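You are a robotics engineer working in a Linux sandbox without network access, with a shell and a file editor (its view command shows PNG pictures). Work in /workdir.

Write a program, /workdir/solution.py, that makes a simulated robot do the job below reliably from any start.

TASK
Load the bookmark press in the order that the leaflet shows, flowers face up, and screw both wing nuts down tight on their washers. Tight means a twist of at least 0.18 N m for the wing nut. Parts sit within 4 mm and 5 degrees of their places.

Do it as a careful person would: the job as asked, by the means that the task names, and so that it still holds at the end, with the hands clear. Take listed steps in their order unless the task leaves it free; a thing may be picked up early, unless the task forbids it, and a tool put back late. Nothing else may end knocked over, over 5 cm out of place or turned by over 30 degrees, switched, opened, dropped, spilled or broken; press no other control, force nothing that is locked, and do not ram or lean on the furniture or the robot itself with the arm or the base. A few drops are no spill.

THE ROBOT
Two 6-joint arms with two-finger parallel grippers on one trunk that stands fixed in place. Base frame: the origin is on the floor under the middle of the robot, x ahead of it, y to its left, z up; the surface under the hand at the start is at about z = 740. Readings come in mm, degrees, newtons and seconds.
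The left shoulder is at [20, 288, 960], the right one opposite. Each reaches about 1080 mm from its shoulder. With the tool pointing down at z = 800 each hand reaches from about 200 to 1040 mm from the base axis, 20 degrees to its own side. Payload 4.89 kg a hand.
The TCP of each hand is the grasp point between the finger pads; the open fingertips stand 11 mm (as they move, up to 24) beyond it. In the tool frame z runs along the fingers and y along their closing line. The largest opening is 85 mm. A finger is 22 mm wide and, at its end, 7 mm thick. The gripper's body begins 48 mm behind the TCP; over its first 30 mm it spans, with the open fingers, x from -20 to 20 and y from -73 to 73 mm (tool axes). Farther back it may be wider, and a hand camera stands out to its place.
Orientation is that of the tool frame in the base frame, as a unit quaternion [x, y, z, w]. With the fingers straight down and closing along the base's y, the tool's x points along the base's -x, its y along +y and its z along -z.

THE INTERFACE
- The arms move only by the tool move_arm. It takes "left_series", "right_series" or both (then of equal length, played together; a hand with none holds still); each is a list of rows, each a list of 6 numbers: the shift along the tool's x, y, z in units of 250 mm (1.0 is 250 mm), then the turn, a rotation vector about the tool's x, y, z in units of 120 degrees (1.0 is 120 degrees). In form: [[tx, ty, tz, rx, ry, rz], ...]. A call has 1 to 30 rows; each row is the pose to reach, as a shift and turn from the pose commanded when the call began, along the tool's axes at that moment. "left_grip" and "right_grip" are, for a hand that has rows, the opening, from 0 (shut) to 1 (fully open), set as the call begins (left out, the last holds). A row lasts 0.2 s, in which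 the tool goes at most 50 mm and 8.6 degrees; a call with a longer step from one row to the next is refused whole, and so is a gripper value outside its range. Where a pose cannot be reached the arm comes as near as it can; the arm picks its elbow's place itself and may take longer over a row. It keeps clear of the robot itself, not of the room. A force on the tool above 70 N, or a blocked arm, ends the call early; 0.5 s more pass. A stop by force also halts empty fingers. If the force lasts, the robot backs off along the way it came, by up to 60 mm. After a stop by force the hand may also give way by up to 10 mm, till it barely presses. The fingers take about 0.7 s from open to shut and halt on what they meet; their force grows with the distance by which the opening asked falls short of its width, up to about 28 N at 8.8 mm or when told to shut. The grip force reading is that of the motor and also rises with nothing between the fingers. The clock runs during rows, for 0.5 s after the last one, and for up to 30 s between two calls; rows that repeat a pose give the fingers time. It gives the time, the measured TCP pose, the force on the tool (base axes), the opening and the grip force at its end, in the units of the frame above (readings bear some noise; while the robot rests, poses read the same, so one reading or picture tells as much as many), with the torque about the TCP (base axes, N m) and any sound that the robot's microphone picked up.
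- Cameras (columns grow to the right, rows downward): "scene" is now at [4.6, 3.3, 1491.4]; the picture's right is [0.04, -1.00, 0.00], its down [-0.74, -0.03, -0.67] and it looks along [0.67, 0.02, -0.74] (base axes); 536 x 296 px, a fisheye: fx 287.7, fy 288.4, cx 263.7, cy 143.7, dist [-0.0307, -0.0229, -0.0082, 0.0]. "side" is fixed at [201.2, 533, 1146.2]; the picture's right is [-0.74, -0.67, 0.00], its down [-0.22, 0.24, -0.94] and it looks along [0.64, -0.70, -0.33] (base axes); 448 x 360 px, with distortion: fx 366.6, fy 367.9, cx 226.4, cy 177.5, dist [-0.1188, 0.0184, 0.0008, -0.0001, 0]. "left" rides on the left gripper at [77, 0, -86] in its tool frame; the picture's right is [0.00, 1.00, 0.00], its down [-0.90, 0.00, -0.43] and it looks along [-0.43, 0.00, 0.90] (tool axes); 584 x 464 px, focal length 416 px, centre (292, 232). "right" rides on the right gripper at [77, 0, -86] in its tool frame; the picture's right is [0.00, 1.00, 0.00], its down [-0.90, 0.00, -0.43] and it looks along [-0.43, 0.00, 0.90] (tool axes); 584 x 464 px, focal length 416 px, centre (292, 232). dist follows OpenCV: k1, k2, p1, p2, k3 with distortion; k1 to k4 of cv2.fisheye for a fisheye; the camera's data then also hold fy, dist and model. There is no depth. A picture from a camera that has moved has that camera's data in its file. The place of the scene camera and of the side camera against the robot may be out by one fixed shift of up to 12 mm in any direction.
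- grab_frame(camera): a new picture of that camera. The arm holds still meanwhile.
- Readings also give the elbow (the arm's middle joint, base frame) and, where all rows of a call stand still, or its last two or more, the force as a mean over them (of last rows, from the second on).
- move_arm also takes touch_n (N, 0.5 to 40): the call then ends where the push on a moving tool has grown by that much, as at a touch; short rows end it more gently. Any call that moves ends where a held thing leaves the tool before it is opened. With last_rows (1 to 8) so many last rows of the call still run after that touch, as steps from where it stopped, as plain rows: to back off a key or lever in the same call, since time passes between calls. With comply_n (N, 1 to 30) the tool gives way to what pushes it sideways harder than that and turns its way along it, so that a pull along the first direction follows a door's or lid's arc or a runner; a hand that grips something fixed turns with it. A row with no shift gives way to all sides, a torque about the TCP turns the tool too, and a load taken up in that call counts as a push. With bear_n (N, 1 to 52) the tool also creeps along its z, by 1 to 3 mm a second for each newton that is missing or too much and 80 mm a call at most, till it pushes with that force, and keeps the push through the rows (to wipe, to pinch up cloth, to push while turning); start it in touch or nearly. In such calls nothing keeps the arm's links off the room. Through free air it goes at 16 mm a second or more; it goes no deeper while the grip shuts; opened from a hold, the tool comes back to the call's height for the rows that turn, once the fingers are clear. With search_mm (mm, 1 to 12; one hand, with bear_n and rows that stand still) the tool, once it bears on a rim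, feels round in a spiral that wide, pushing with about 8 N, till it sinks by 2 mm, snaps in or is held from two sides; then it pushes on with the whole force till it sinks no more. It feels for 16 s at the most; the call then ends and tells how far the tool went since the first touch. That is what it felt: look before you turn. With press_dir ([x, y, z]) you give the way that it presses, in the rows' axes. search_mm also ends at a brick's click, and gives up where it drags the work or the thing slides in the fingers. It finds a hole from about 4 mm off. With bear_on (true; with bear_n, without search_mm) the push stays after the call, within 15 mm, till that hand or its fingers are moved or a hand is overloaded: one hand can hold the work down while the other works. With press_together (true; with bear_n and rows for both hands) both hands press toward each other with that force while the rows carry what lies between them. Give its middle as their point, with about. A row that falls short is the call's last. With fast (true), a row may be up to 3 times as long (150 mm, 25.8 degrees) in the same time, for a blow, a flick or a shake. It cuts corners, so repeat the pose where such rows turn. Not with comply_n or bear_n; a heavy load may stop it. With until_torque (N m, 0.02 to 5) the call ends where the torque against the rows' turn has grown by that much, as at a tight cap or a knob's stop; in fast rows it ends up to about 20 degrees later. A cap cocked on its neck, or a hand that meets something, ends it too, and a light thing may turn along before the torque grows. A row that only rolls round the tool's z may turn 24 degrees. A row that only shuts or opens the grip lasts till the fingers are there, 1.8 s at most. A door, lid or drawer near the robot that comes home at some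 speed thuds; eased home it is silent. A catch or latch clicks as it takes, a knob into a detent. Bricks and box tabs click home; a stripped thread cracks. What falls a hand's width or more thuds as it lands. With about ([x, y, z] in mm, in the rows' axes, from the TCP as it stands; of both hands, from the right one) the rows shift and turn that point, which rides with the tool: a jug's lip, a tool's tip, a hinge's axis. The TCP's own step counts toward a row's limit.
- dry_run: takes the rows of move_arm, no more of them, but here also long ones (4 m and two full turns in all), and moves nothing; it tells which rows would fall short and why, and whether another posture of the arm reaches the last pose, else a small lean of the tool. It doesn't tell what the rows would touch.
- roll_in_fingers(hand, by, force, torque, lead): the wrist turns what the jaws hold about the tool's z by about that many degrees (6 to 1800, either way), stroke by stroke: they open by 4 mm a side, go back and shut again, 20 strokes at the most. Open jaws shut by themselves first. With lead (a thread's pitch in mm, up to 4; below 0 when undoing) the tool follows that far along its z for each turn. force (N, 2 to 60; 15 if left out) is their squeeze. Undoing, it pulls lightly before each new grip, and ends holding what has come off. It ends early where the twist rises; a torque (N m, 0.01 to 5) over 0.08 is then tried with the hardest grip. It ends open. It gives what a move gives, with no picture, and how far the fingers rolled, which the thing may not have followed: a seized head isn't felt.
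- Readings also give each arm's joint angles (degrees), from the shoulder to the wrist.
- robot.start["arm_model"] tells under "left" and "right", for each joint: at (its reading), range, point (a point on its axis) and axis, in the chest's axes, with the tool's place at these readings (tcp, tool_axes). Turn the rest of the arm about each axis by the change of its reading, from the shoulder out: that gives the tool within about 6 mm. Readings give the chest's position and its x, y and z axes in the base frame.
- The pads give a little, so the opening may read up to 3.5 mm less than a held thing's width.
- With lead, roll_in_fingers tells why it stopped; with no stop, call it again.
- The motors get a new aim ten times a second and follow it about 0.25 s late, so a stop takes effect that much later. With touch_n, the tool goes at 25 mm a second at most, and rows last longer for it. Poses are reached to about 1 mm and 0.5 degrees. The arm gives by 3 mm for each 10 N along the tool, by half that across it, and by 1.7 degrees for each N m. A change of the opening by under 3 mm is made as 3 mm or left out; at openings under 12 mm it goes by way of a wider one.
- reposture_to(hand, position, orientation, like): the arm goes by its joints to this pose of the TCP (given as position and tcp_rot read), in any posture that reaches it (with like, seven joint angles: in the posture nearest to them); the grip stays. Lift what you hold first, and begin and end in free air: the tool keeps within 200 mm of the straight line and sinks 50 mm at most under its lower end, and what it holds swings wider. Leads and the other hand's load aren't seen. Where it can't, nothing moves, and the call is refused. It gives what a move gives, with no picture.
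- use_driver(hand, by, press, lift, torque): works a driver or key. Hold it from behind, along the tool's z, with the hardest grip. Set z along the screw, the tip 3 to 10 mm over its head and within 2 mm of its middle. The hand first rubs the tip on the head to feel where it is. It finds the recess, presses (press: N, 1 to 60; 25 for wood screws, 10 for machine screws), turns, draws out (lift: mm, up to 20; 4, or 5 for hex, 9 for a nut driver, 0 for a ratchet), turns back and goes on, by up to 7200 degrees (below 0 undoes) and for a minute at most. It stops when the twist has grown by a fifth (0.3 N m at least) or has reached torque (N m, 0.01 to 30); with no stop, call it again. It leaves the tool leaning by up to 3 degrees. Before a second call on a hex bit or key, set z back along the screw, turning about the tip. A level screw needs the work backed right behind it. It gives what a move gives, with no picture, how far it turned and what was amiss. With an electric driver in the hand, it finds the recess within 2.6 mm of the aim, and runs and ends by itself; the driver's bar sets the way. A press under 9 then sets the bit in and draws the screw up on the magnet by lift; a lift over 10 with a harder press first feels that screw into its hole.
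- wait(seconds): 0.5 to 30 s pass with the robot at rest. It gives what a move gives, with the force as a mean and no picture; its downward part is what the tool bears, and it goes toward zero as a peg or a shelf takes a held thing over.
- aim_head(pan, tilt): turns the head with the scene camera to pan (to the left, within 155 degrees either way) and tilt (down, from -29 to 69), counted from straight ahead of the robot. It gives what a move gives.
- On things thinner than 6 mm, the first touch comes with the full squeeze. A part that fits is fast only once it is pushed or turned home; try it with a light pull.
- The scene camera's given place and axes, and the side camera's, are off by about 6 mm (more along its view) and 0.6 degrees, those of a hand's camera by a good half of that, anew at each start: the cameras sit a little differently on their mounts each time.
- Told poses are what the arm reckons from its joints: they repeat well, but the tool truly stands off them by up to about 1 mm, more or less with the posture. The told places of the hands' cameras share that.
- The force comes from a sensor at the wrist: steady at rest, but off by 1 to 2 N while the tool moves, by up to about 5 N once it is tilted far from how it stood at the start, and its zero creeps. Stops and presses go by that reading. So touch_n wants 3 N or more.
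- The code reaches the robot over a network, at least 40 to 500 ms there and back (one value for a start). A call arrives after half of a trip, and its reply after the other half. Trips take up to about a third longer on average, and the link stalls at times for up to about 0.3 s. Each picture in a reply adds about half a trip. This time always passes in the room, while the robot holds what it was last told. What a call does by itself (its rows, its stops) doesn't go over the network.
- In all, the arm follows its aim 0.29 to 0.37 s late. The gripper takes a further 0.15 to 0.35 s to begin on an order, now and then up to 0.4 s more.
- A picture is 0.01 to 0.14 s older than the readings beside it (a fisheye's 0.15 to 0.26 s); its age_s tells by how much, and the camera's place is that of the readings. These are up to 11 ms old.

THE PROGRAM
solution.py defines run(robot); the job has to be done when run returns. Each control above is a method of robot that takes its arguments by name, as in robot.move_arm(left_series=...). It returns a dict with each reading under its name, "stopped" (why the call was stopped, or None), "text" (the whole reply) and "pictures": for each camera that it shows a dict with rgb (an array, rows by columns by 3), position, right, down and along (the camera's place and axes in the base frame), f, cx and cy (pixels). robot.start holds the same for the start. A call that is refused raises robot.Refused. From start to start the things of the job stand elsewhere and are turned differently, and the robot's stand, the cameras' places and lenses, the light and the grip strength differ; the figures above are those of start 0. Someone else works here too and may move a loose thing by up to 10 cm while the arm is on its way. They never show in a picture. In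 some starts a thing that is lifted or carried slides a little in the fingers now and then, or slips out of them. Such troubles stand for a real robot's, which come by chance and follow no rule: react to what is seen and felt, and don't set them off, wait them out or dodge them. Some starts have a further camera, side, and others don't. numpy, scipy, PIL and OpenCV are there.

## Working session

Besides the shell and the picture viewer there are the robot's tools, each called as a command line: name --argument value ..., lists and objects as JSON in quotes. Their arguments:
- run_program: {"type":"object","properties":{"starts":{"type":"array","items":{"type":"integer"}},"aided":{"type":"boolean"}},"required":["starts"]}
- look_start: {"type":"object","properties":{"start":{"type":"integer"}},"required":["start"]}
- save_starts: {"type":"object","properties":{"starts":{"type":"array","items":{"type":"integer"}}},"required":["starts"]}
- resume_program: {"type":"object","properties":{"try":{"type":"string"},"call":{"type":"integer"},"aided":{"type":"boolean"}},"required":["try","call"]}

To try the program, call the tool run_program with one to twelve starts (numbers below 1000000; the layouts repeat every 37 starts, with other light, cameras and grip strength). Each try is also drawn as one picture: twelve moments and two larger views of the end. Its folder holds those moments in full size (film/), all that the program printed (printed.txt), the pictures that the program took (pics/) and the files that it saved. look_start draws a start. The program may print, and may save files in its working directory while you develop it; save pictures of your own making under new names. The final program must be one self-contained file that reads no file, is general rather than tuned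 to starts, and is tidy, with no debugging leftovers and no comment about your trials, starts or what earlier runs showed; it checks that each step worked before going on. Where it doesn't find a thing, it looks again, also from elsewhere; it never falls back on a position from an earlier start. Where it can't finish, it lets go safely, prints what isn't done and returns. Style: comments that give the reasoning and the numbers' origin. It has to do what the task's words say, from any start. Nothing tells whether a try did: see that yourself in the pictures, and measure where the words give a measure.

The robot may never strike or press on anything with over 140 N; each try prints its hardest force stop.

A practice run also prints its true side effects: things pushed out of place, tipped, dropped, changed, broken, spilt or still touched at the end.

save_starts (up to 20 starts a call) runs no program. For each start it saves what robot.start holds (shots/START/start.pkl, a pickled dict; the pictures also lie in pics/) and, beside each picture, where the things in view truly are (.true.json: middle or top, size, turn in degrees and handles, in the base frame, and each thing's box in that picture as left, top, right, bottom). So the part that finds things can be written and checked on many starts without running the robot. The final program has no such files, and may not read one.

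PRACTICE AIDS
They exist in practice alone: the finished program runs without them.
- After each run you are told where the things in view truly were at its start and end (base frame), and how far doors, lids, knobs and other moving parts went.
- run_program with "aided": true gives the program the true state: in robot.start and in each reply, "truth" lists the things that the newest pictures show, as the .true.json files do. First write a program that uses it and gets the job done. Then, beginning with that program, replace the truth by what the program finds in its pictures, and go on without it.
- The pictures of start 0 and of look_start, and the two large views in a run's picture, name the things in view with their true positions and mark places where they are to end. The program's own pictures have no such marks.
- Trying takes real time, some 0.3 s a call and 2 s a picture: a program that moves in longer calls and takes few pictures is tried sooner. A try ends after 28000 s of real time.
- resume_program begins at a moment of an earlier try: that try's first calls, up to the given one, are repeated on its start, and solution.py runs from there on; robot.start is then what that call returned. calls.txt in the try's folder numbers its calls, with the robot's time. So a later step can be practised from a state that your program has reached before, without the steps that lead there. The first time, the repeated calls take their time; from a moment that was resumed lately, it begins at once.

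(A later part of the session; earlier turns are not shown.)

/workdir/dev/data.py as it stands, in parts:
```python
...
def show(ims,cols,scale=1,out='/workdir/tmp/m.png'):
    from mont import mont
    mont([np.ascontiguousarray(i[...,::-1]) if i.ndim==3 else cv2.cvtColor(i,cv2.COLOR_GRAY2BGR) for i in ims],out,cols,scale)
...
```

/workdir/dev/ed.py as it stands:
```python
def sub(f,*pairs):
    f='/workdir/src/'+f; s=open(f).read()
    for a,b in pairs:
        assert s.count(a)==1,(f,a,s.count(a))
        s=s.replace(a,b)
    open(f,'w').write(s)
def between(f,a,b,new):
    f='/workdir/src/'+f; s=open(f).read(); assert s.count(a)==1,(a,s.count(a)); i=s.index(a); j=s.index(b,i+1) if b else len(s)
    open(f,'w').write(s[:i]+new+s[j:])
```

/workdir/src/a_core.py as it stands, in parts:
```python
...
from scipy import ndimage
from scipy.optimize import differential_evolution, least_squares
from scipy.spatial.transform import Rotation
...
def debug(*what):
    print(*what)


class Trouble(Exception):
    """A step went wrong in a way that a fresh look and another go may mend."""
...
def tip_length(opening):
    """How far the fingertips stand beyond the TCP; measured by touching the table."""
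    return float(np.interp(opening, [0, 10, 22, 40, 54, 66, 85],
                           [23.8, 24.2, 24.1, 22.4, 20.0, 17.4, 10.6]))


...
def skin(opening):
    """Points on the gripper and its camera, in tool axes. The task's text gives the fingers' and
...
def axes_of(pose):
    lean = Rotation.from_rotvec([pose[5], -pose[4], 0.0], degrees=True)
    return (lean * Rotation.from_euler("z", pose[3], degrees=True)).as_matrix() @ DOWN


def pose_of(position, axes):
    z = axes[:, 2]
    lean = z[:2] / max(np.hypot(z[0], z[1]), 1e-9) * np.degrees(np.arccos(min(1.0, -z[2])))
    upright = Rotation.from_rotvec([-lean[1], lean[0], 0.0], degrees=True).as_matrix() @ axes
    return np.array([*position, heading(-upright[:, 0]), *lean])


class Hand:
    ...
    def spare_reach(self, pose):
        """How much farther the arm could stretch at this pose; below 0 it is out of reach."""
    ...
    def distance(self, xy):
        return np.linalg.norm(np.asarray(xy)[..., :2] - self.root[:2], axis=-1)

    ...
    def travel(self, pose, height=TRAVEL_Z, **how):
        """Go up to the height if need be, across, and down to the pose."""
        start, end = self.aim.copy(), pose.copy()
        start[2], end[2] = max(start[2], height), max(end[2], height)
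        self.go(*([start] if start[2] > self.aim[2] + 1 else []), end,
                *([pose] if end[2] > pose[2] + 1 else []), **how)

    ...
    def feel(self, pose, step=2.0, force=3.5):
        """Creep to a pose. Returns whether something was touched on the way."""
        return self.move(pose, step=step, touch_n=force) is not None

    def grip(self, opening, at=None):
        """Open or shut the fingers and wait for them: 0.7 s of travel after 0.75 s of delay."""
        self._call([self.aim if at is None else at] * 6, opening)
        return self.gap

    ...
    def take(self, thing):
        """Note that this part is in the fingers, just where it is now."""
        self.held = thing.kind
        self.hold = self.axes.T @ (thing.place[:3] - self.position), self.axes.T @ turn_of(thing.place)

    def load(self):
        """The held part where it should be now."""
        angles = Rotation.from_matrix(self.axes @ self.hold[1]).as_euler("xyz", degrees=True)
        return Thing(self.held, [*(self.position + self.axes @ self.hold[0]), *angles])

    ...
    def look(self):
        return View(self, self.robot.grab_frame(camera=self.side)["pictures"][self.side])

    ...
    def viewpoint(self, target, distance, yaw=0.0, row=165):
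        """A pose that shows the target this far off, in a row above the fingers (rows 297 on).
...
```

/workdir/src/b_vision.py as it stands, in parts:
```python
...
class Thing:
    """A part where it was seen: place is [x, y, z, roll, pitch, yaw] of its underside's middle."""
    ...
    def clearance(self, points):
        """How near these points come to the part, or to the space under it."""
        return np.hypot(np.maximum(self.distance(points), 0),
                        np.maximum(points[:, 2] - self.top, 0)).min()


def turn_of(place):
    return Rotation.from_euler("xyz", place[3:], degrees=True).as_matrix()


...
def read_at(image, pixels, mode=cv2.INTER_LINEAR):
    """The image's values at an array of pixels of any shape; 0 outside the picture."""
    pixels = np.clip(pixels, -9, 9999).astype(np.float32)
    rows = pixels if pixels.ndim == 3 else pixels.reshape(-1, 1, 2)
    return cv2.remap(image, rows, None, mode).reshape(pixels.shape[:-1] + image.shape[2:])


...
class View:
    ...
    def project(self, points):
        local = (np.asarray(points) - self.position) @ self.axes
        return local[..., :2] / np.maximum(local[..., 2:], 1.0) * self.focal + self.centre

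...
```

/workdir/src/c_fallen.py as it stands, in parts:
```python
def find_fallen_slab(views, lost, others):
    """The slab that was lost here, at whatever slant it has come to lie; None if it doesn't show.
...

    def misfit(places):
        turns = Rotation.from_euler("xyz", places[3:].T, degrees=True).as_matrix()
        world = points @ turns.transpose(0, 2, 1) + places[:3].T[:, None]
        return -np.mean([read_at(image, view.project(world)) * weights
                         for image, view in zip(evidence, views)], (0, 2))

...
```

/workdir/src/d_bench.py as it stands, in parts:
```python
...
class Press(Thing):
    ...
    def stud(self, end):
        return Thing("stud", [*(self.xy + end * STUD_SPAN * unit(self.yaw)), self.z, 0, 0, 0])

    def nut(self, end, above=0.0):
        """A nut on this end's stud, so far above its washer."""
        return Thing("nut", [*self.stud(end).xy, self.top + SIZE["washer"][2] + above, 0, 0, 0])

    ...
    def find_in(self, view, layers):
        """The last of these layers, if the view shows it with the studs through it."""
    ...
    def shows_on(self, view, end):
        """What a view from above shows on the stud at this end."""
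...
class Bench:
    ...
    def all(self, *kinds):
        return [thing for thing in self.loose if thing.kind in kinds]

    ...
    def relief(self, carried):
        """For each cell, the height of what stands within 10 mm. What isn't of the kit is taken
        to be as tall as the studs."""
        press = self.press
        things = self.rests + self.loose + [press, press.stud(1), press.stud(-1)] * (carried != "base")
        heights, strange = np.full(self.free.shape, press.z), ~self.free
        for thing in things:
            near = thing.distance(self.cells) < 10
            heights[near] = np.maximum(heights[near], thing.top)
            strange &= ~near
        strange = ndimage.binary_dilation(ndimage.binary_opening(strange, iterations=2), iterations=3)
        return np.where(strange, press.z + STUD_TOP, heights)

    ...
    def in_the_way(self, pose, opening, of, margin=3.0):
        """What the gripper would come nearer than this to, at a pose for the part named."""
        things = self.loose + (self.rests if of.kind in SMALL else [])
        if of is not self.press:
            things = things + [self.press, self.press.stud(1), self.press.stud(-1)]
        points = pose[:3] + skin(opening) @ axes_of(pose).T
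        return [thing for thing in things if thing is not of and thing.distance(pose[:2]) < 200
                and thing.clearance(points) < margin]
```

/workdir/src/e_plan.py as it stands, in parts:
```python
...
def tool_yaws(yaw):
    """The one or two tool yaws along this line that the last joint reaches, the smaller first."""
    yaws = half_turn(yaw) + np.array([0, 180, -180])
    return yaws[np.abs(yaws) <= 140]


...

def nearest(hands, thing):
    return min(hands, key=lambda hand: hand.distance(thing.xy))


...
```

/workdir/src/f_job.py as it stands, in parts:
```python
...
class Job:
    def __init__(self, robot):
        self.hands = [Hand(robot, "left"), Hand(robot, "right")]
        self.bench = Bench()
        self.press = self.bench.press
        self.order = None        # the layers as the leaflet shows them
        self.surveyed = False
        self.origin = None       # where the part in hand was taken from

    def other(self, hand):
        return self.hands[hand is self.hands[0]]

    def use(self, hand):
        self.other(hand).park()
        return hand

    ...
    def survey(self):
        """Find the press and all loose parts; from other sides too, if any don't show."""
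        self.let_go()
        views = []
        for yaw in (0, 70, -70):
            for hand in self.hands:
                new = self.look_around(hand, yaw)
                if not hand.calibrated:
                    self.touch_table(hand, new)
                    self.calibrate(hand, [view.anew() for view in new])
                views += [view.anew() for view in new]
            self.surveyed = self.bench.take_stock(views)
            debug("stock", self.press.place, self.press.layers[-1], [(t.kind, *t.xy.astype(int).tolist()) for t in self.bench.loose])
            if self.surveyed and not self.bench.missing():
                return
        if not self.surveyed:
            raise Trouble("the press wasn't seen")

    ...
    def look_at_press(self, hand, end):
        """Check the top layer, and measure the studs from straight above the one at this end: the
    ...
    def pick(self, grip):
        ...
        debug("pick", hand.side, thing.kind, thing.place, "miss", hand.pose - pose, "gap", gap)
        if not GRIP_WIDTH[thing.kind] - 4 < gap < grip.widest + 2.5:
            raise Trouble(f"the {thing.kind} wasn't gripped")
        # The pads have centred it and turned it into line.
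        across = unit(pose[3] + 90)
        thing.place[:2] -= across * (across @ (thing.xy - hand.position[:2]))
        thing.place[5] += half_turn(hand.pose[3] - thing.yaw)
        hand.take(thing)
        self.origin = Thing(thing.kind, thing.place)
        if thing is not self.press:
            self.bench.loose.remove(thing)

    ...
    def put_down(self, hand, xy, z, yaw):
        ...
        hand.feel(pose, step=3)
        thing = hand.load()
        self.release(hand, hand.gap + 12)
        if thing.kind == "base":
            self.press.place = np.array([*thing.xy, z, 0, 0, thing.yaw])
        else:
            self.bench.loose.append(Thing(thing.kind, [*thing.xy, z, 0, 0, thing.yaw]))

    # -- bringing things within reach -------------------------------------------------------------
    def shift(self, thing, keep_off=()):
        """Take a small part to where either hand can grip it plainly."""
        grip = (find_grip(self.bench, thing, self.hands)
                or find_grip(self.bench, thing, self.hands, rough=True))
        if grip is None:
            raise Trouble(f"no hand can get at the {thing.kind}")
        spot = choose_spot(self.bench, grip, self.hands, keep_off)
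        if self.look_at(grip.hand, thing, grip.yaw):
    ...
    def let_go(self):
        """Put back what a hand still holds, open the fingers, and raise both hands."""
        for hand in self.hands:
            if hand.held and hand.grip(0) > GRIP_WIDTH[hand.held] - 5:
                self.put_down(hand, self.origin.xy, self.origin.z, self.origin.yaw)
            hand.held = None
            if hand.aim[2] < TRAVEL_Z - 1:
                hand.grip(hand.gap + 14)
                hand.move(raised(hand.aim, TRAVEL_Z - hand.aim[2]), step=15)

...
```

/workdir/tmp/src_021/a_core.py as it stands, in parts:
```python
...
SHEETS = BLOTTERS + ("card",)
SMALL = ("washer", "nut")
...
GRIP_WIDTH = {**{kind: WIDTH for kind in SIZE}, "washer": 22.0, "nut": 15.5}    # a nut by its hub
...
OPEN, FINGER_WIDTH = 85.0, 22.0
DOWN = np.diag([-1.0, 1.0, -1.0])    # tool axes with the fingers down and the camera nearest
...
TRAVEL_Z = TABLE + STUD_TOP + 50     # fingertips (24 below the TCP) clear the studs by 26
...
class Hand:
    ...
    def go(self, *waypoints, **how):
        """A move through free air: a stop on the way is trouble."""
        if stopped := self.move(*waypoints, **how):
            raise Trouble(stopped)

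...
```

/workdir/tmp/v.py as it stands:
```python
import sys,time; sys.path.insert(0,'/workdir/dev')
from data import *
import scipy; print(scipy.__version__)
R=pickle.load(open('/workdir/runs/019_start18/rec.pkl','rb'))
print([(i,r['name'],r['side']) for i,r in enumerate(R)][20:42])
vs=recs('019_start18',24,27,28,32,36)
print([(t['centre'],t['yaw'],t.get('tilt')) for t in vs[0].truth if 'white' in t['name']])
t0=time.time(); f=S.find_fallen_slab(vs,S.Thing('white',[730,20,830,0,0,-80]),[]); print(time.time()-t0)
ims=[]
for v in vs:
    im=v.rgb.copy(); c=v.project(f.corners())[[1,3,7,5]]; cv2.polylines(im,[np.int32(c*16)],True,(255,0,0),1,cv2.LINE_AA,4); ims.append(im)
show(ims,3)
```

View /workdir/tmp/m.png

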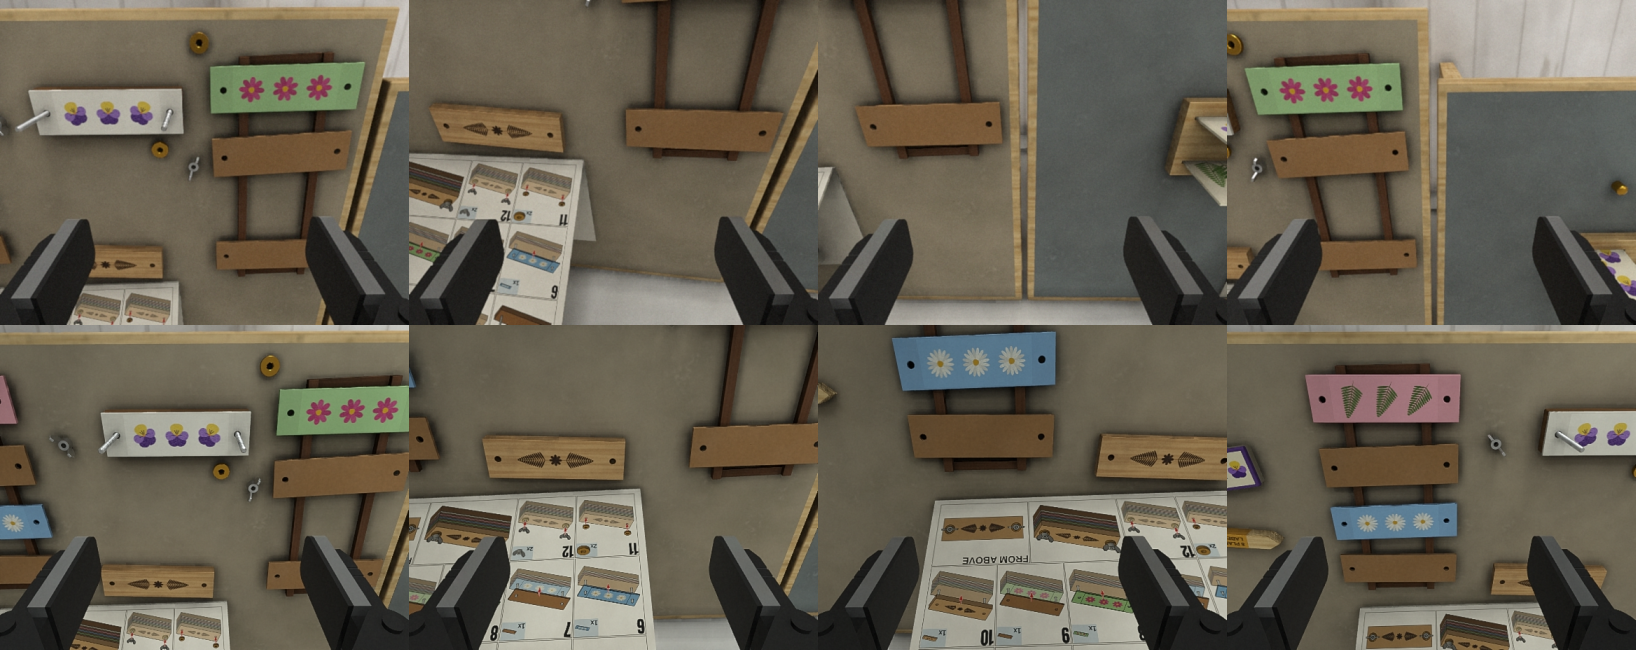

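```bash
cd /workdir; sed -i 's/^from scipy.optimize import differential_evolution, least_squares/from scipy.optimize import least_squares/' src/a_core.py
cat > tmp/e.py <<'E'
import sys; sys.path.insert(0,'/workdir/dev')
from ed import *
between('c_fallen.py','    def misfit(places):',None,'''    def score(places):
        turns = Rotation.from_euler("xyz", places[:, 3:], degrees=True).as_matrix()
        world = points @ turns.transpose(0, 2, 1) + places[:, None, :3]
        return np.mean([read_at(image, view.project(world)) * weights
                        for image, view in zip(evidence, views)], (0, 2))

    # Scatter guesses, and breed from the best of them with less and less scatter.
    random, scope = np.random.default_rng(0), np.array([90, 90, 45, 40, 30, 60])
    places = [*lost.xy, views[0].table + 40, 0, 0, lost.yaw] + scope * random.uniform(-1, 1, (12000, 6))
    for scatter in np.geomspace(0.25, 0.004, 40):
        best = places[np.argsort(-score(places))[:60]]
        places = np.vstack([best, np.repeat(best, 12, 0) + scatter * scope * random.normal(size=(720, 6))])
    debug("fallen", best[0], score(best[:1]))
    return Thing(lost.kind, best[0]) if score(best[:1]) > 0.5 else None
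''')
E
python tmp/e.py; python tmp/v.py | tail -3
```

```text
[([713.0, -3.0, 757.0], -90.0, 3)]
fallen [714.08  -3.31 752.47  -0.18   2.59 -89.62] [0.48]
1.124645471572876Traceback (most recent call last):
  File "/workdir/tmp/v.py", line 11, in <module>
    im=v.rgb.copy(); c=v.project(f.corners())[[1,3,7,5]]; cv2.polylines(im,[np.int32(c*16)],True,(255,0,0),1,cv2.LINE_AA,4); ims.append(im)
                                 ^^^^^^^^^
AttributeError: 'NoneType' object has no attribute 'corners'
```

View /workdir/tmp/m.png

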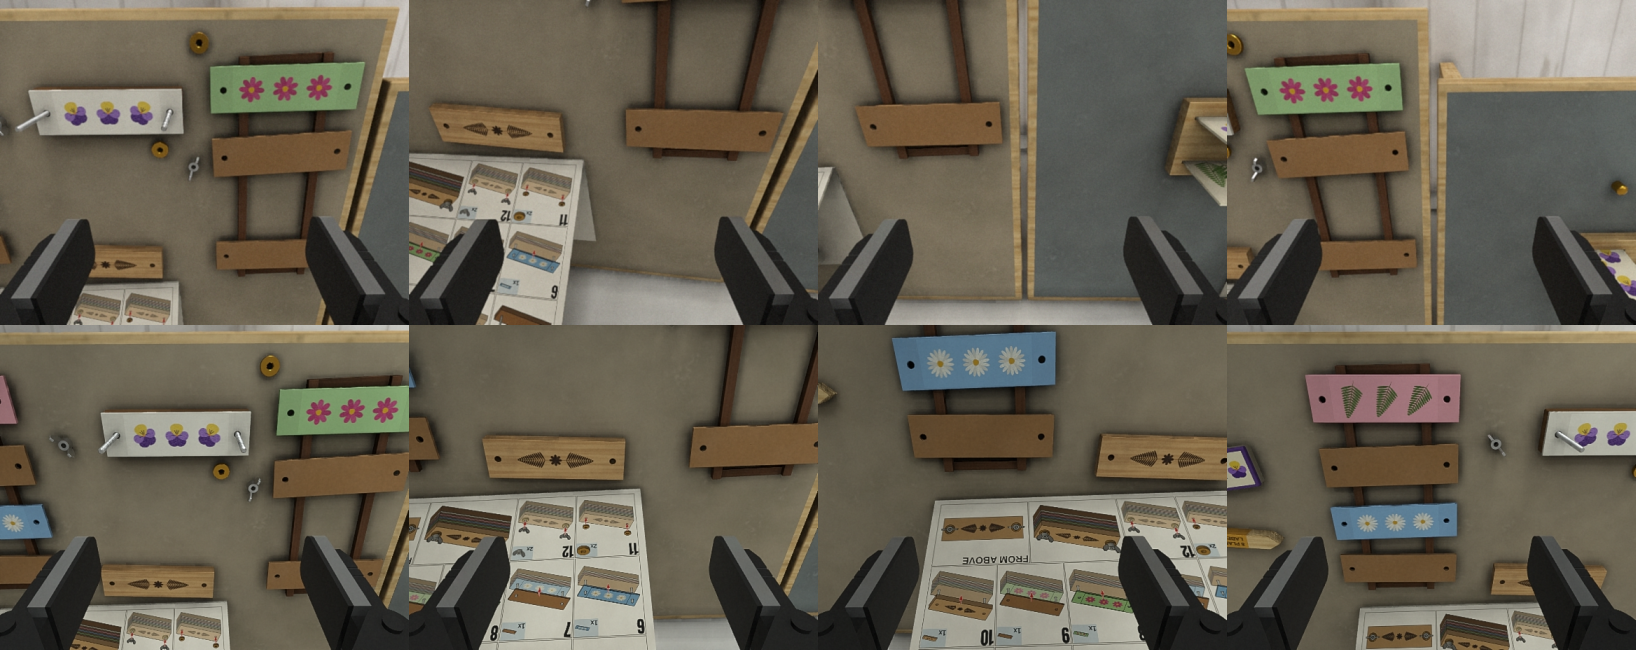

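```bash
cd /workdir; cat >> src/c_fallen.py <<'E'


def find_fallen_small(views, lost, others):
    """The washer or nut that was lost; None if it doesn't show. It may have come to lie on
    something, so its height is the one at which two views agree on its place."""
    find, pairs = find_washers if lost.kind == "washer" else find_nuts, []
    for z in views[0].table + np.arange(0, 70, 4):
        seen = [[thing for thing in find(view, z)
                 if all(other.distance(thing.xy) > 0 for other in others if other.kind == lost.kind)]
                for view in views]
        pairs += [(np.linalg.norm(one.xy - two.xy), one) for lists in itertools.combinations(seen, 2)
                  for one, two in itertools.product(*lists)]
    apart, thing = min(pairs, key=lambda pair: pair[0], default=(np.inf, None))
    debug("fallen", apart, thing and thing.place)
    return thing if apart < 2.5 else None
E
cat > tmp/e.py <<'E'
import sys; sys.path.insert(0,'/workdir/dev')
from ed import *
sub('c_fallen.py',('> 0.5 else None','> 0.4 else None'))
sub('d_bench.py',
('''    def nut(self, end, above=0.0):''','''    def parts(self):
        """The stack and its studs, as things to keep clear of."""
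        return [self, self.stud(1), self.stud(-1)]

    def nut(self, end, above=0.0):'''),
('''self.loose + [press, press.stud(1), press.stud(-1)] * (carried != "base")''','''self.loose + press.parts() * (carried != "base")'''),
('''        things = self.loose + (self.rests if of.kind in SMALL else [])
        if of is not self.press:
            things = things + [self.press, self.press.stud(1), self.press.stud(-1)]
''','''        things = self.loose + self.rests * (of.kind in SMALL) + self.press.parts() * (of.kind != "base")
'''))
sub('e_plan.py',('''def nearest(hands, thing):''','''def fallen_grips(bench, hand, thing):
    """The poses that straddle a fallen part square to its face, the roomiest first."""
    opening, ways = round(GRIP_WIDTH[thing.kind] + 12), []
    others = bench.loose + bench.rests + bench.press.parts() * (thing.kind != "base")
    offsets = range(-60, 61, 20) if thing.kind in SHEETS + ("board",) else [0]
    for yaw, along in itertools.product(range(0, 360, 30 if thing.kind == "washer" else 180), offsets):
        axes = turn_of(thing.place) @ turn_of([0, 0, 0, 0, 0, yaw]) @ DOWN
        pose = pose_of(thing.world([along, 0, 1.5 + tip_length(GRIP_WIDTH[thing.kind])]), axes)
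        if abs(pose[3]) < 140 and hand.spare_reach(pose) > 0:
            points = pose[:3] + skin(opening) @ axes.T
            gaps = [max(points[:, 2].min() - hand.table, 0), *(other.clearance(points) for other in others)]
            ways.append((sum(1 / (gap + 0.3) for gap in gaps) + abs(along) / 40, pose))
    return [pose for _, pose in sorted(ways, key=lambda way: way[0])]


def nearest(hands, thing):'''))
sub('f_job.py',
('''        self.origin = None       # where the part in hand was taken from
''','''        self.origin = None       # where the part in hand was taken from
        self.searches = []       # the goes that are left at fetching a part that has fallen
'''),
('''        self.let_go()
        views = []
''','''        self.let_go()
        if self.searches:
            self.retrieve(*self.searches.pop(0))
            self.searches = []
        views = []
'''),
('''    # -- bringing things within reach ---''','''    def retrieve(self, hand, lost, go):
        """Find a part that has slipped out of the fingers here, and put it back where it was taken
        from. Each further go looks from other sides and tries the next best grip."""
        press, kind, views = self.press, lost.kind, []
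        for yaw in (-90, -10, 70):
            pose = hand.viewpoint(np.array([*lost.xy, hand.table + 20]), 310, yaw + 25 * go, 215)
            self.use(hand).travel(pose, rest=2, opening=OPEN)
            views.append(hand.look())
        # It may have fallen onto the studs, which is where it was to go.
        if kind in SMALL:
            for end, parts in press.fittings.items():
                if len(parts) == SMALL.index(kind) and press.stud(end).distance(lost.xy) < 12:
                    if press.shows_on(self.look_at_press(hand, end), end) != parts:
                        return parts.append(kind)
            fitted = [Thing(kind, press.stud(end).place) for end in (1, -1) if kind in press.fittings[end]]
            thing = find_fallen_small(views, lost, self.bench.loose + fitted)
        elif kind != "base" and any(press.find_in(view, press.layers + [kind]) for view in views):
            return press.layers.append(kind)
        else:
            stack = [Thing(kind, press.place) for kind in {"base", press.layers[-1]}]
            thing = find_fallen_slab(views, lost, self.bench.loose + [press] * (kind != "base"))
        if thing is None or not (poses := fallen_grips(self.bench, hand, thing)):
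            raise Trouble(f"the fallen {kind} can't be got at")
        pose = poses[go % len(poses)]
        # The fingers come along their own line, and go on till they touch what the part lies on.
        along = np.append(axes_of(pose)[:, 2], [0, 0, 0])
        hand.travel(pose + along * min(TRAVEL_Z - pose[2], 0 if False else np.inf) / along[2], opening=GRIP_WIDTH[kind] + 12)
        hand.feel(pose + 4 * along, step=4)
        if abs(hand.grip(0, hand.aim - 0.4 * along) - GRIP_WIDTH[kind]) > 4:
            raise Trouble(f"the fallen {kind} wasn't gripped")
        hand.take(thing)
        yaw = min(tool_yaws(self.origin.yaw), key=lambda yaw: abs(yaw - hand.aim[3]))
        self.put_down(hand, self.origin.xy, self.origin.z, yaw + 180 * round((thing.yaw - hand.aim[3]) / 180))

    # -- bringing things within reach ---'''),
('''            if hand.held and hand.grip(0) > GRIP_WIDTH[hand.held] - 5:
                self.put_down(hand, self.origin.xy, self.origin.z, self.origin.yaw)
''','''            if hand.held and hand.grip(0) > GRIP_WIDTH[hand.held] - 5:
                self.put_back(hand)
            elif hand.held:
                self.searches = [(hand, hand.load(), go) for go in range(4)]
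'''))
sub('f_job.py',
('''            stack = [Thing(kind, press.place) for kind in {"base", press.layers[-1]}]
''',''),
('min(TRAVEL_Z - pose[2], 0 if False else np.inf) / along[2]','(TRAVEL_Z - pose[2]) / along[2]'),
('''        yaw = min(tool_yaws(self.origin.yaw), key=lambda yaw: abs(yaw - hand.aim[3]))
        self.put_down(hand, self.origin.xy, self.origin.z, yaw + 180 * round((thing.yaw - hand.aim[3]) / 180))
''','''        self.put_back(hand)
'''),
('''    def retrieve(self, hand, lost, go):''','''    def put_back(self, hand):
        """Put the load down where it was taken from, with the fingers standing as they did there."""
        place, yaw = self.origin
        self.put_down(hand, place[:2], place[2], hand.load().yaw + yaw - hand.aim[3])

    def retrieve(self, hand, lost, go):'''),
('''        self.origin = Thing(thing.kind, thing.place)
''','''        self.origin = thing.place.copy(), pose[3]
'''),
('# where the part in hand was taken from','# where the part in hand was taken from, and at what yaw of the tool'))
E
python tmp/e.py; grep -n "shows_on" src/f_job.py
```

```text
161:        if kind == "board" and press.shows_on(view, end) != press.fittings[end][:2]:
162:            press.fittings[end] = press.shows_on(view, end)
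267:                    if press.shows_on(self.look_at_press(hand, end), end) != parts:
```

```bash
cd /workdir && wc -l src/*.py && cat src/a_core.py && cat dev/mk.sh
```

```text
  308 src/a_core.py
  528 src/b_vision.py
   42 src/c_calibrate.py
   50 src/c_fallen.py
   46 src/c_leaflet.py
  158 src/d_bench.py
  153 src/e_plan.py
  560 src/f_job.py
   22 src/g_run.py
 1867 total
"""Load a bookmark press as its leaflet shows and screw the wing nuts tight.

Lengths are in mm and angles in degrees, in the base frame unless said otherwise.
"""
import functools
import itertools
from collections import Counter

import cv2
import numpy as np
from scipy import ndimage
from scipy.optimize import least_squares
from scipy.spatial.transform import Rotation

# ---------------------------------------------------------------------------------------------
# The kit. Heights count from the table top.
# ---------------------------------------------------------------------------------------------
TABLE = 740.0                    # as the task gives it; a fingertip's touch refines it per hand
LENGTH, WIDTH = 176.0, 54.0      # base, blotters, cards and top board share one outline
STUD_SPAN = 73.0                 # studs and holes lie this far to either side of the middle
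STUD_TOP = 81.0
HOLE_RADIUS = 4.2
REST_TOP, REST_BAR_TOP = 9.0, 7.0    # battens that carry the sheets, and their cross bars
BLOTTERS = ("white", "pink", "blue", "green")
SHEETS = BLOTTERS + ("card",)
SMALL = ("washer", "nut")
SIZE = {**{kind: (LENGTH, WIDTH, 3.9) for kind in SHEETS},
        "board": (LENGTH, WIDTH, 14.0), "base": (LENGTH, WIDTH, 16.0),
        "washer": (22.0, 22.0, 6.0), "nut": (37.0, 16.0, 18.0), "stud": (6.0, 6.0, STUD_TOP),
        "rest": (108.0, 85.0, REST_TOP)}    # the stretch of a rest that belongs to one sheet
GRIP_WIDTH = {**{kind: WIDTH for kind in SIZE}, "washer": 22.0, "nut": 15.5}    # a nut by its hub

# ---------------------------------------------------------------------------------------------
# The robot. Link lengths are those of arm_model, the camera's mount that of the task's text.
# ---------------------------------------------------------------------------------------------
UPPER_ARM, FOREARM, SIDE_OFFSET, WRIST_LINK, TOOL_LENGTH = 425.0, 392.0, 134.0, 100.0, 242.0
OPEN, FINGER_WIDTH = 85.0, 22.0
DOWN = np.diag([-1.0, 1.0, -1.0])    # tool axes with the fingers down and the camera nearest
CAMERA_AT = np.array([76.8, 0.0, -86.3])
CAMERA_AXES = Rotation.from_euler("ZYX", [90, 0, -25.46], degrees=True).as_matrix()
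TRAVEL_Z = TABLE + STUD_TOP + 50     # fingertips (24 below the TCP) clear the studs by 26


def debug(*what):
    print(*what)


class Trouble(Exception):
    """A step went wrong in a way that a fresh look and another go may mend."""


def unit(angle):
    """Level unit vector at this heading."""
    return np.array([np.cos(np.radians(angle)), np.sin(np.radians(angle))])


def heading(vector):
    return np.degrees(np.arctan2(vector[1], vector[0]))


def half_turn(angle):
    """The angle brought into -90..90: every part of the kit looks the same after half a turn."""
    return (angle + 90.0) % 180.0 - 90.0


def tip_length(opening):
    """How far the fingertips stand beyond the TCP; measured by touching the table."""
    return float(np.interp(opening, [0, 10, 22, 40, 54, 66, 85],
                           [23.8, 24.2, 24.1, 22.4, 20.0, 17.4, 10.6]))


@functools.cache
def skin(opening):
    """Points on the gripper and its camera, in tool axes. The task's text gives the fingers' and
    the body's measures; the links between them and the camera's case are estimates."""
    half, tip = opening / 2, tip_length(opening)
    # Cross sections from the tips back: z, half the width in x, inner and outer y.
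    sections = np.array([[tip, 11, half, half + 7], [tip - 33, 11, half, half + 8],
                         [tip - 49, 14, half, half + 31], [-48, 20, 0, half + 31],
                         [-70, 20, 0, max(62, half + 31)], [-90, 38, 0, 66], [-150, 45, 0, 45]])
    points = [(x, y, z) for x in np.linspace(50, 100, 11) for y in np.linspace(-22, 22, 9)
              for z in (-74, -95)]
    for z in np.arange(tip, -150, -5.0):
        wide, inner, outer = (np.interp(-z, -sections[:, 0], sections[:, k]) for k in (1, 2, 3))
        points += [(x, side * y, z) for x in np.linspace(-wide, wide, 7)
                   for y in np.linspace(inner, outer, 8) for side in (1, -1)]
    return np.array(points)


# A pose is [x, y, z, yaw, lean_x, lean_y]: the tool is turned by yaw about the vertical, and then
# leant so that the fingers point toward (lean_x, lean_y) by that many degrees. Blending such
# poses never winds the last joint the wrong way round.
def make_pose(xy, z, yaw=0.0, lean=(0.0, 0.0)):
    return np.array([xy[0], xy[1], z, yaw, lean[0], lean[1]], float)


def raised(pose, height):
    return pose + [0, 0, height, 0, 0, 0]


def shifted(pose, way):
    return pose + [way[0], way[1], 0, 0, 0, 0]


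def axes_of(pose):
    lean = Rotation.from_rotvec([pose[5], -pose[4], 0.0], degrees=True)
    return (lean * Rotation.from_euler("z", pose[3], degrees=True)).as_matrix() @ DOWN


def pose_of(position, axes):
    z = axes[:, 2]
    lean = z[:2] / max(np.hypot(z[0], z[1]), 1e-9) * np.degrees(np.arccos(min(1.0, -z[2])))
    upright = Rotation.from_rotvec([-lean[1], lean[0], 0.0], degrees=True).as_matrix() @ axes
    return np.array([*position, heading(-upright[:, 0]), *lean])


class Hand:
    """One arm: what it reads, what it was last told, and how it is moved."""

    def __init__(self, robot, side):
        self.robot, self.side = robot, side
        chest = np.array(robot.start["chest position"], float)
        self.root = chest + robot.start["arm_model"][side]["point"][0]
        self.table = TABLE               # the table's height in this arm's own reckoning
        self.mount_error = np.zeros(6)   # of the camera, in its own axes (mm, degrees)
        self.table_colour = None
        self.calibrated = False
        self.held, self.hold = None, None    # the part in the fingers, and its pose in tool axes
        self.parked = False
        self.read(robot.start)
        self.aim = self.pose.copy()
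        # How far from its root the upright tool reaches at any working height.
        self.span = self.drawn_in(make_pose(self.root[:2] + [950, 0], TRAVEL_Z))[0] - self.root[0]

    def read(self, reply):
        self.position = np.array(reply[self.side + "_position"], float)
        self.axes = Rotation.from_quat(reply[self.side + "_tcp_rot"]).as_matrix()
        self.pose = pose_of(self.position, self.axes)
        self.pose[3] += 360 * round((self.facing(self.position) - self.pose[3]) / 360)
        self.gap = reply[self.side + "_finger_gap"]
        self.force = np.array(reply.get(self.side + "_mean force", reply[self.side + "_ft_force"]))
        self.torque = np.array(reply[self.side + "_torque"], float)

    # -- reach ----------------------------------------------------------------------------------
    def facing(self, xy):
        """The heading of the arm's plane with the wrist over this place. The last joint turns the
        tool by up to 175 degrees to either side of it."""
        aside = np.degrees(np.arcsin(SIDE_OFFSET / self.distance(xy)))
        return heading(self.outward(xy)) + np.sign(self.root[1]) * aside

    def spare_reach(self, pose):
        """How much farther the arm could stretch at this pose; below 0 it is out of reach."""
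        tool = axes_of(pose)[:, 2]
        wrist = pose[:3] - TOOL_LENGTH * tool
        plane = self.facing(wrist)
        ahead, across = np.append(unit(plane), 0.0), np.append(unit(plane + 90), 0.0)
        link = np.cross(tool, across)
        wrist = wrist - WRIST_LINK * link / np.linalg.norm(link) - self.root
        # With the elbow bent by less than 15 degrees the arm follows its aim poorly.
        longest = (UPPER_ARM + FOREARM) * np.cos(np.radians(15 / 2))
        return longest - np.hypot(wrist @ ahead, wrist[2])

    def reaches(self, pose):
        return self.spare_reach(raised(pose, 25)) >= 0

    def distance(self, xy):
        return np.linalg.norm(np.asarray(xy)[..., :2] - self.root[:2], axis=-1)

    def outward(self, xy):
        """Level direction from this arm's root to a place."""
        return unit(heading(np.asarray(xy[:2]) - self.root[:2]))

    def drawn_in(self, pose):
        """The pose, drawn toward the arm's root as far as it takes to reach it."""
        pose = pose.copy()
        while (spare := self.spare_reach(pose)) < -0.5:
            pose[:2] += spare * self.outward(pose)
        return pose

    # -- motion ---------------------------------------------------------------------------------
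    def _call(self, poses, opening=None, **stops):
        """One move_arm call through these poses. Returns why it was stopped, or None."""
        axes, rows = axes_of(self.aim), []
        for pose in poses:
            turn = Rotation.from_matrix(axes.T @ axes_of(pose)).as_rotvec(degrees=True)
            if turn[2] * (pose[3] - self.aim[3]) > 120 ** 2:    # past half a turn: keep its sense
                turn *= 1 - 360 / np.linalg.norm(turn)
            rows.append([*(axes.T @ (pose[:3] - self.aim[:3]) / 250), *(turn / 120)])
        call = {self.side + "_series": np.array(rows).tolist(), **stops}
        if opening is not None:
            call[self.side + "_grip"] = float(np.clip(opening / OPEN, 0, 1))
        reply = self.robot.move_arm(**call)
        self.read(reply)
        self.parked = False
        # The joints stick and slip by about 0.6 mm, so the pose that was ordered is the better
        # guess of the next call's origin, unless the call was cut short or fell short.
        miss = self.pose - poses[-1]
        short = np.abs(miss[:3]).max() > 4 or np.abs(miss[3:]).max() > 1.5
        self.aim = self.pose.copy() if reply["stopped"] or short else poses[-1] + 0.25 * miss
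        if short and "out of reach" in reply["text"]:
            raise Trouble(f"the {self.side} arm fell short of its pose")
        return reply["stopped"]

    def move(self, *waypoints, step=40.0, turn=8.0, rest=1, opening=None, **stops):
        """Go straight from waypoint to waypoint, by at most step mm and turn degrees a row."""
        poses, last = [], self.aim
        for pose in waypoints:
            way = pose - last
            count = max(np.linalg.norm(way[:3]) / step,
                        (abs(way[3]) + np.linalg.norm(way[4:])) / turn, 1)
            poses += [self.drawn_in(last + way * share)
                      for share in np.linspace(0, 1, int(np.ceil(count)) + 1)[1:]]
            poses.append(poses[-1])    # or the arm cuts the corner
            last = pose
        poses += [poses[-1]] * rest
        for first in range(0, len(poses), 30):
            if stopped := self._call(poses[first:first + 30], opening, **stops):
                return stopped
        return None

    def go(self, *waypoints, **how):
        """A move through free air: a stop on the way is trouble."""
        if stopped := self.move(*waypoints, **how):
            raise Trouble(stopped)

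    def travel(self, pose, height=TRAVEL_Z, **how):
        """Go up to the height if need be, across, and down to the pose."""
        start, end = self.aim.copy(), pose.copy()
        start[2], end[2] = max(start[2], height), max(end[2], height)
        self.go(*([start] if start[2] > self.aim[2] + 1 else []), end,
                *([pose] if end[2] > pose[2] + 1 else []), **how)

    def settle(self, pose, within=0.3):
        """Go to a pose nearby, and make up for what the sticking joints leave undone."""
        order = pose.copy()
        for _ in range(5):
            self.go(order, step=10, rest=2)
            miss = pose - self.pose
            # A turn of 0.2 degrees moves a sheet's holes by a quarter of a millimetre.
            if np.linalg.norm(miss[:2]) < within and abs(miss[3]) < 0.7 * within:
                break
            order += 0.7 * miss

    def feel(self, pose, step=2.0, force=3.5):
        """Creep to a pose. Returns whether something was touched on the way."""
        return self.move(pose, step=step, touch_n=force) is not None

    def grip(self, opening, at=None):
        """Open or shut the fingers and wait for them: 0.7 s of travel after 0.75 s of delay."""
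        self._call([self.aim if at is None else at] * 6, opening)
        return self.gap

    def roll(self, angle, step, **stops):
        """Turn about the tool's own axis, clockwise from above. Returns whether it was stopped."""
        shares = np.linspace(0, 1, int(np.ceil(abs(angle) / step)) + 1)[1:]
        poses = [self.aim - [0, 0, 0, angle * share, 0, 0] for share in shares]
        return self._call(poses + poses[-1:], **stops) is not None

    def park(self):
        """Out of the other arm's way, above everything on the table."""
        if not self.parked:
            xy = self.root[:2] + [480, -np.sign(self.root[1]) * 60] + [0, -130]
            self.travel(make_pose(xy, TABLE + 280), rest=0)
            self.parked = True

    # -- what it holds --------------------------------------------------------------------------
    def take(self, thing):
        """Note that this part is in the fingers, just where it is now."""
        self.held = thing.kind
        self.hold = self.axes.T @ (thing.place[:3] - self.position), self.axes.T @ turn_of(thing.place)

    def load(self):
        """The held part where it should be now."""
        angles = Rotation.from_matrix(self.axes @ self.hold[1]).as_euler("xyz", degrees=True)
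        return Thing(self.held, [*(self.position + self.axes @ self.hold[0]), *angles])

    def bulk(self):
        """Points on the hand and on the underside of its load, in tool axes."""
        half = np.array(SIZE[self.held][:2]) / 2
        load = at_height(grid(-half, half + 1, min(half) / 3).reshape(-1, 2), 0)
        return np.vstack([skin(round(self.gap)), self.hold[0] + load @ self.hold[1].T])

    def pose_for(self, xy, z, yaw):
        """The pose that has the held part level, its underside's middle at this place."""
        axes = turn_of([0, 0, 0, 0, 0, yaw]) @ self.hold[1].T
        return pose_of(np.array([*xy, z]) - axes @ self.hold[0], axes)

    # -- the camera -----------------------------------------------------------------------------
    def look(self):
        return View(self, self.robot.grab_frame(camera=self.side)["pictures"][self.side])

    def camera_over(self, xy, z, yaw):
        """The upright pose at height z that has the camera straight above a place."""
        pose = make_pose(xy, z, yaw)
        pose[:2] -= (axes_of(pose) @ (CAMERA_AT + CAMERA_AXES @ self.mount_error[:3]))[:2]
        return pose

    def viewpoint(self, target, distance, yaw=0.0, row=165):
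        """A pose that shows the target this far off, in a row above the fingers (rows 297 on).
        The tool leans outward only as far as the reach demands."""
        ray = CAMERA_AXES @ [0, (row - 232) / 416, 1]
        in_tool = CAMERA_AT + distance * ray / np.linalg.norm(ray)
        for lean in range(0, 41, 4):
            pose = make_pose((0, 0), 0, yaw, lean * self.outward(target))
            pose[:3] = target - axes_of(pose) @ in_tool
            if self.spare_reach(pose) >= 0:
                break
        return self.drawn_in(pose)
#!/bin/bash
# mk.sh [extra.py] [run call] -> solution.py for development (state of that run at that call, for resume_program)
cd /workdir; cat src/*.py dev/rec.py > solution.py
if [ -n "$2" ]; then python - "$2" "$3" >> solution.py <<'P'
import sys,base64,zlib,pickle
print("import base64,zlib\nSTATE=zlib.decompress(base64.b64decode(%r))"%base64.b64encode(zlib.compress(pickle.load(open(f'runs/{sys.argv[1]}/states.pkl','rb'))[int(sys.argv[2])])))
P
fi
[ -s "$1" ] && cat $1 >> solution.py; python -m pyflakes solution.py 2>/dev/null | grep -v "STATE\|redefinition"; python -c "import ast;ast.parse(open('/workdir/solution.py').read())"
```

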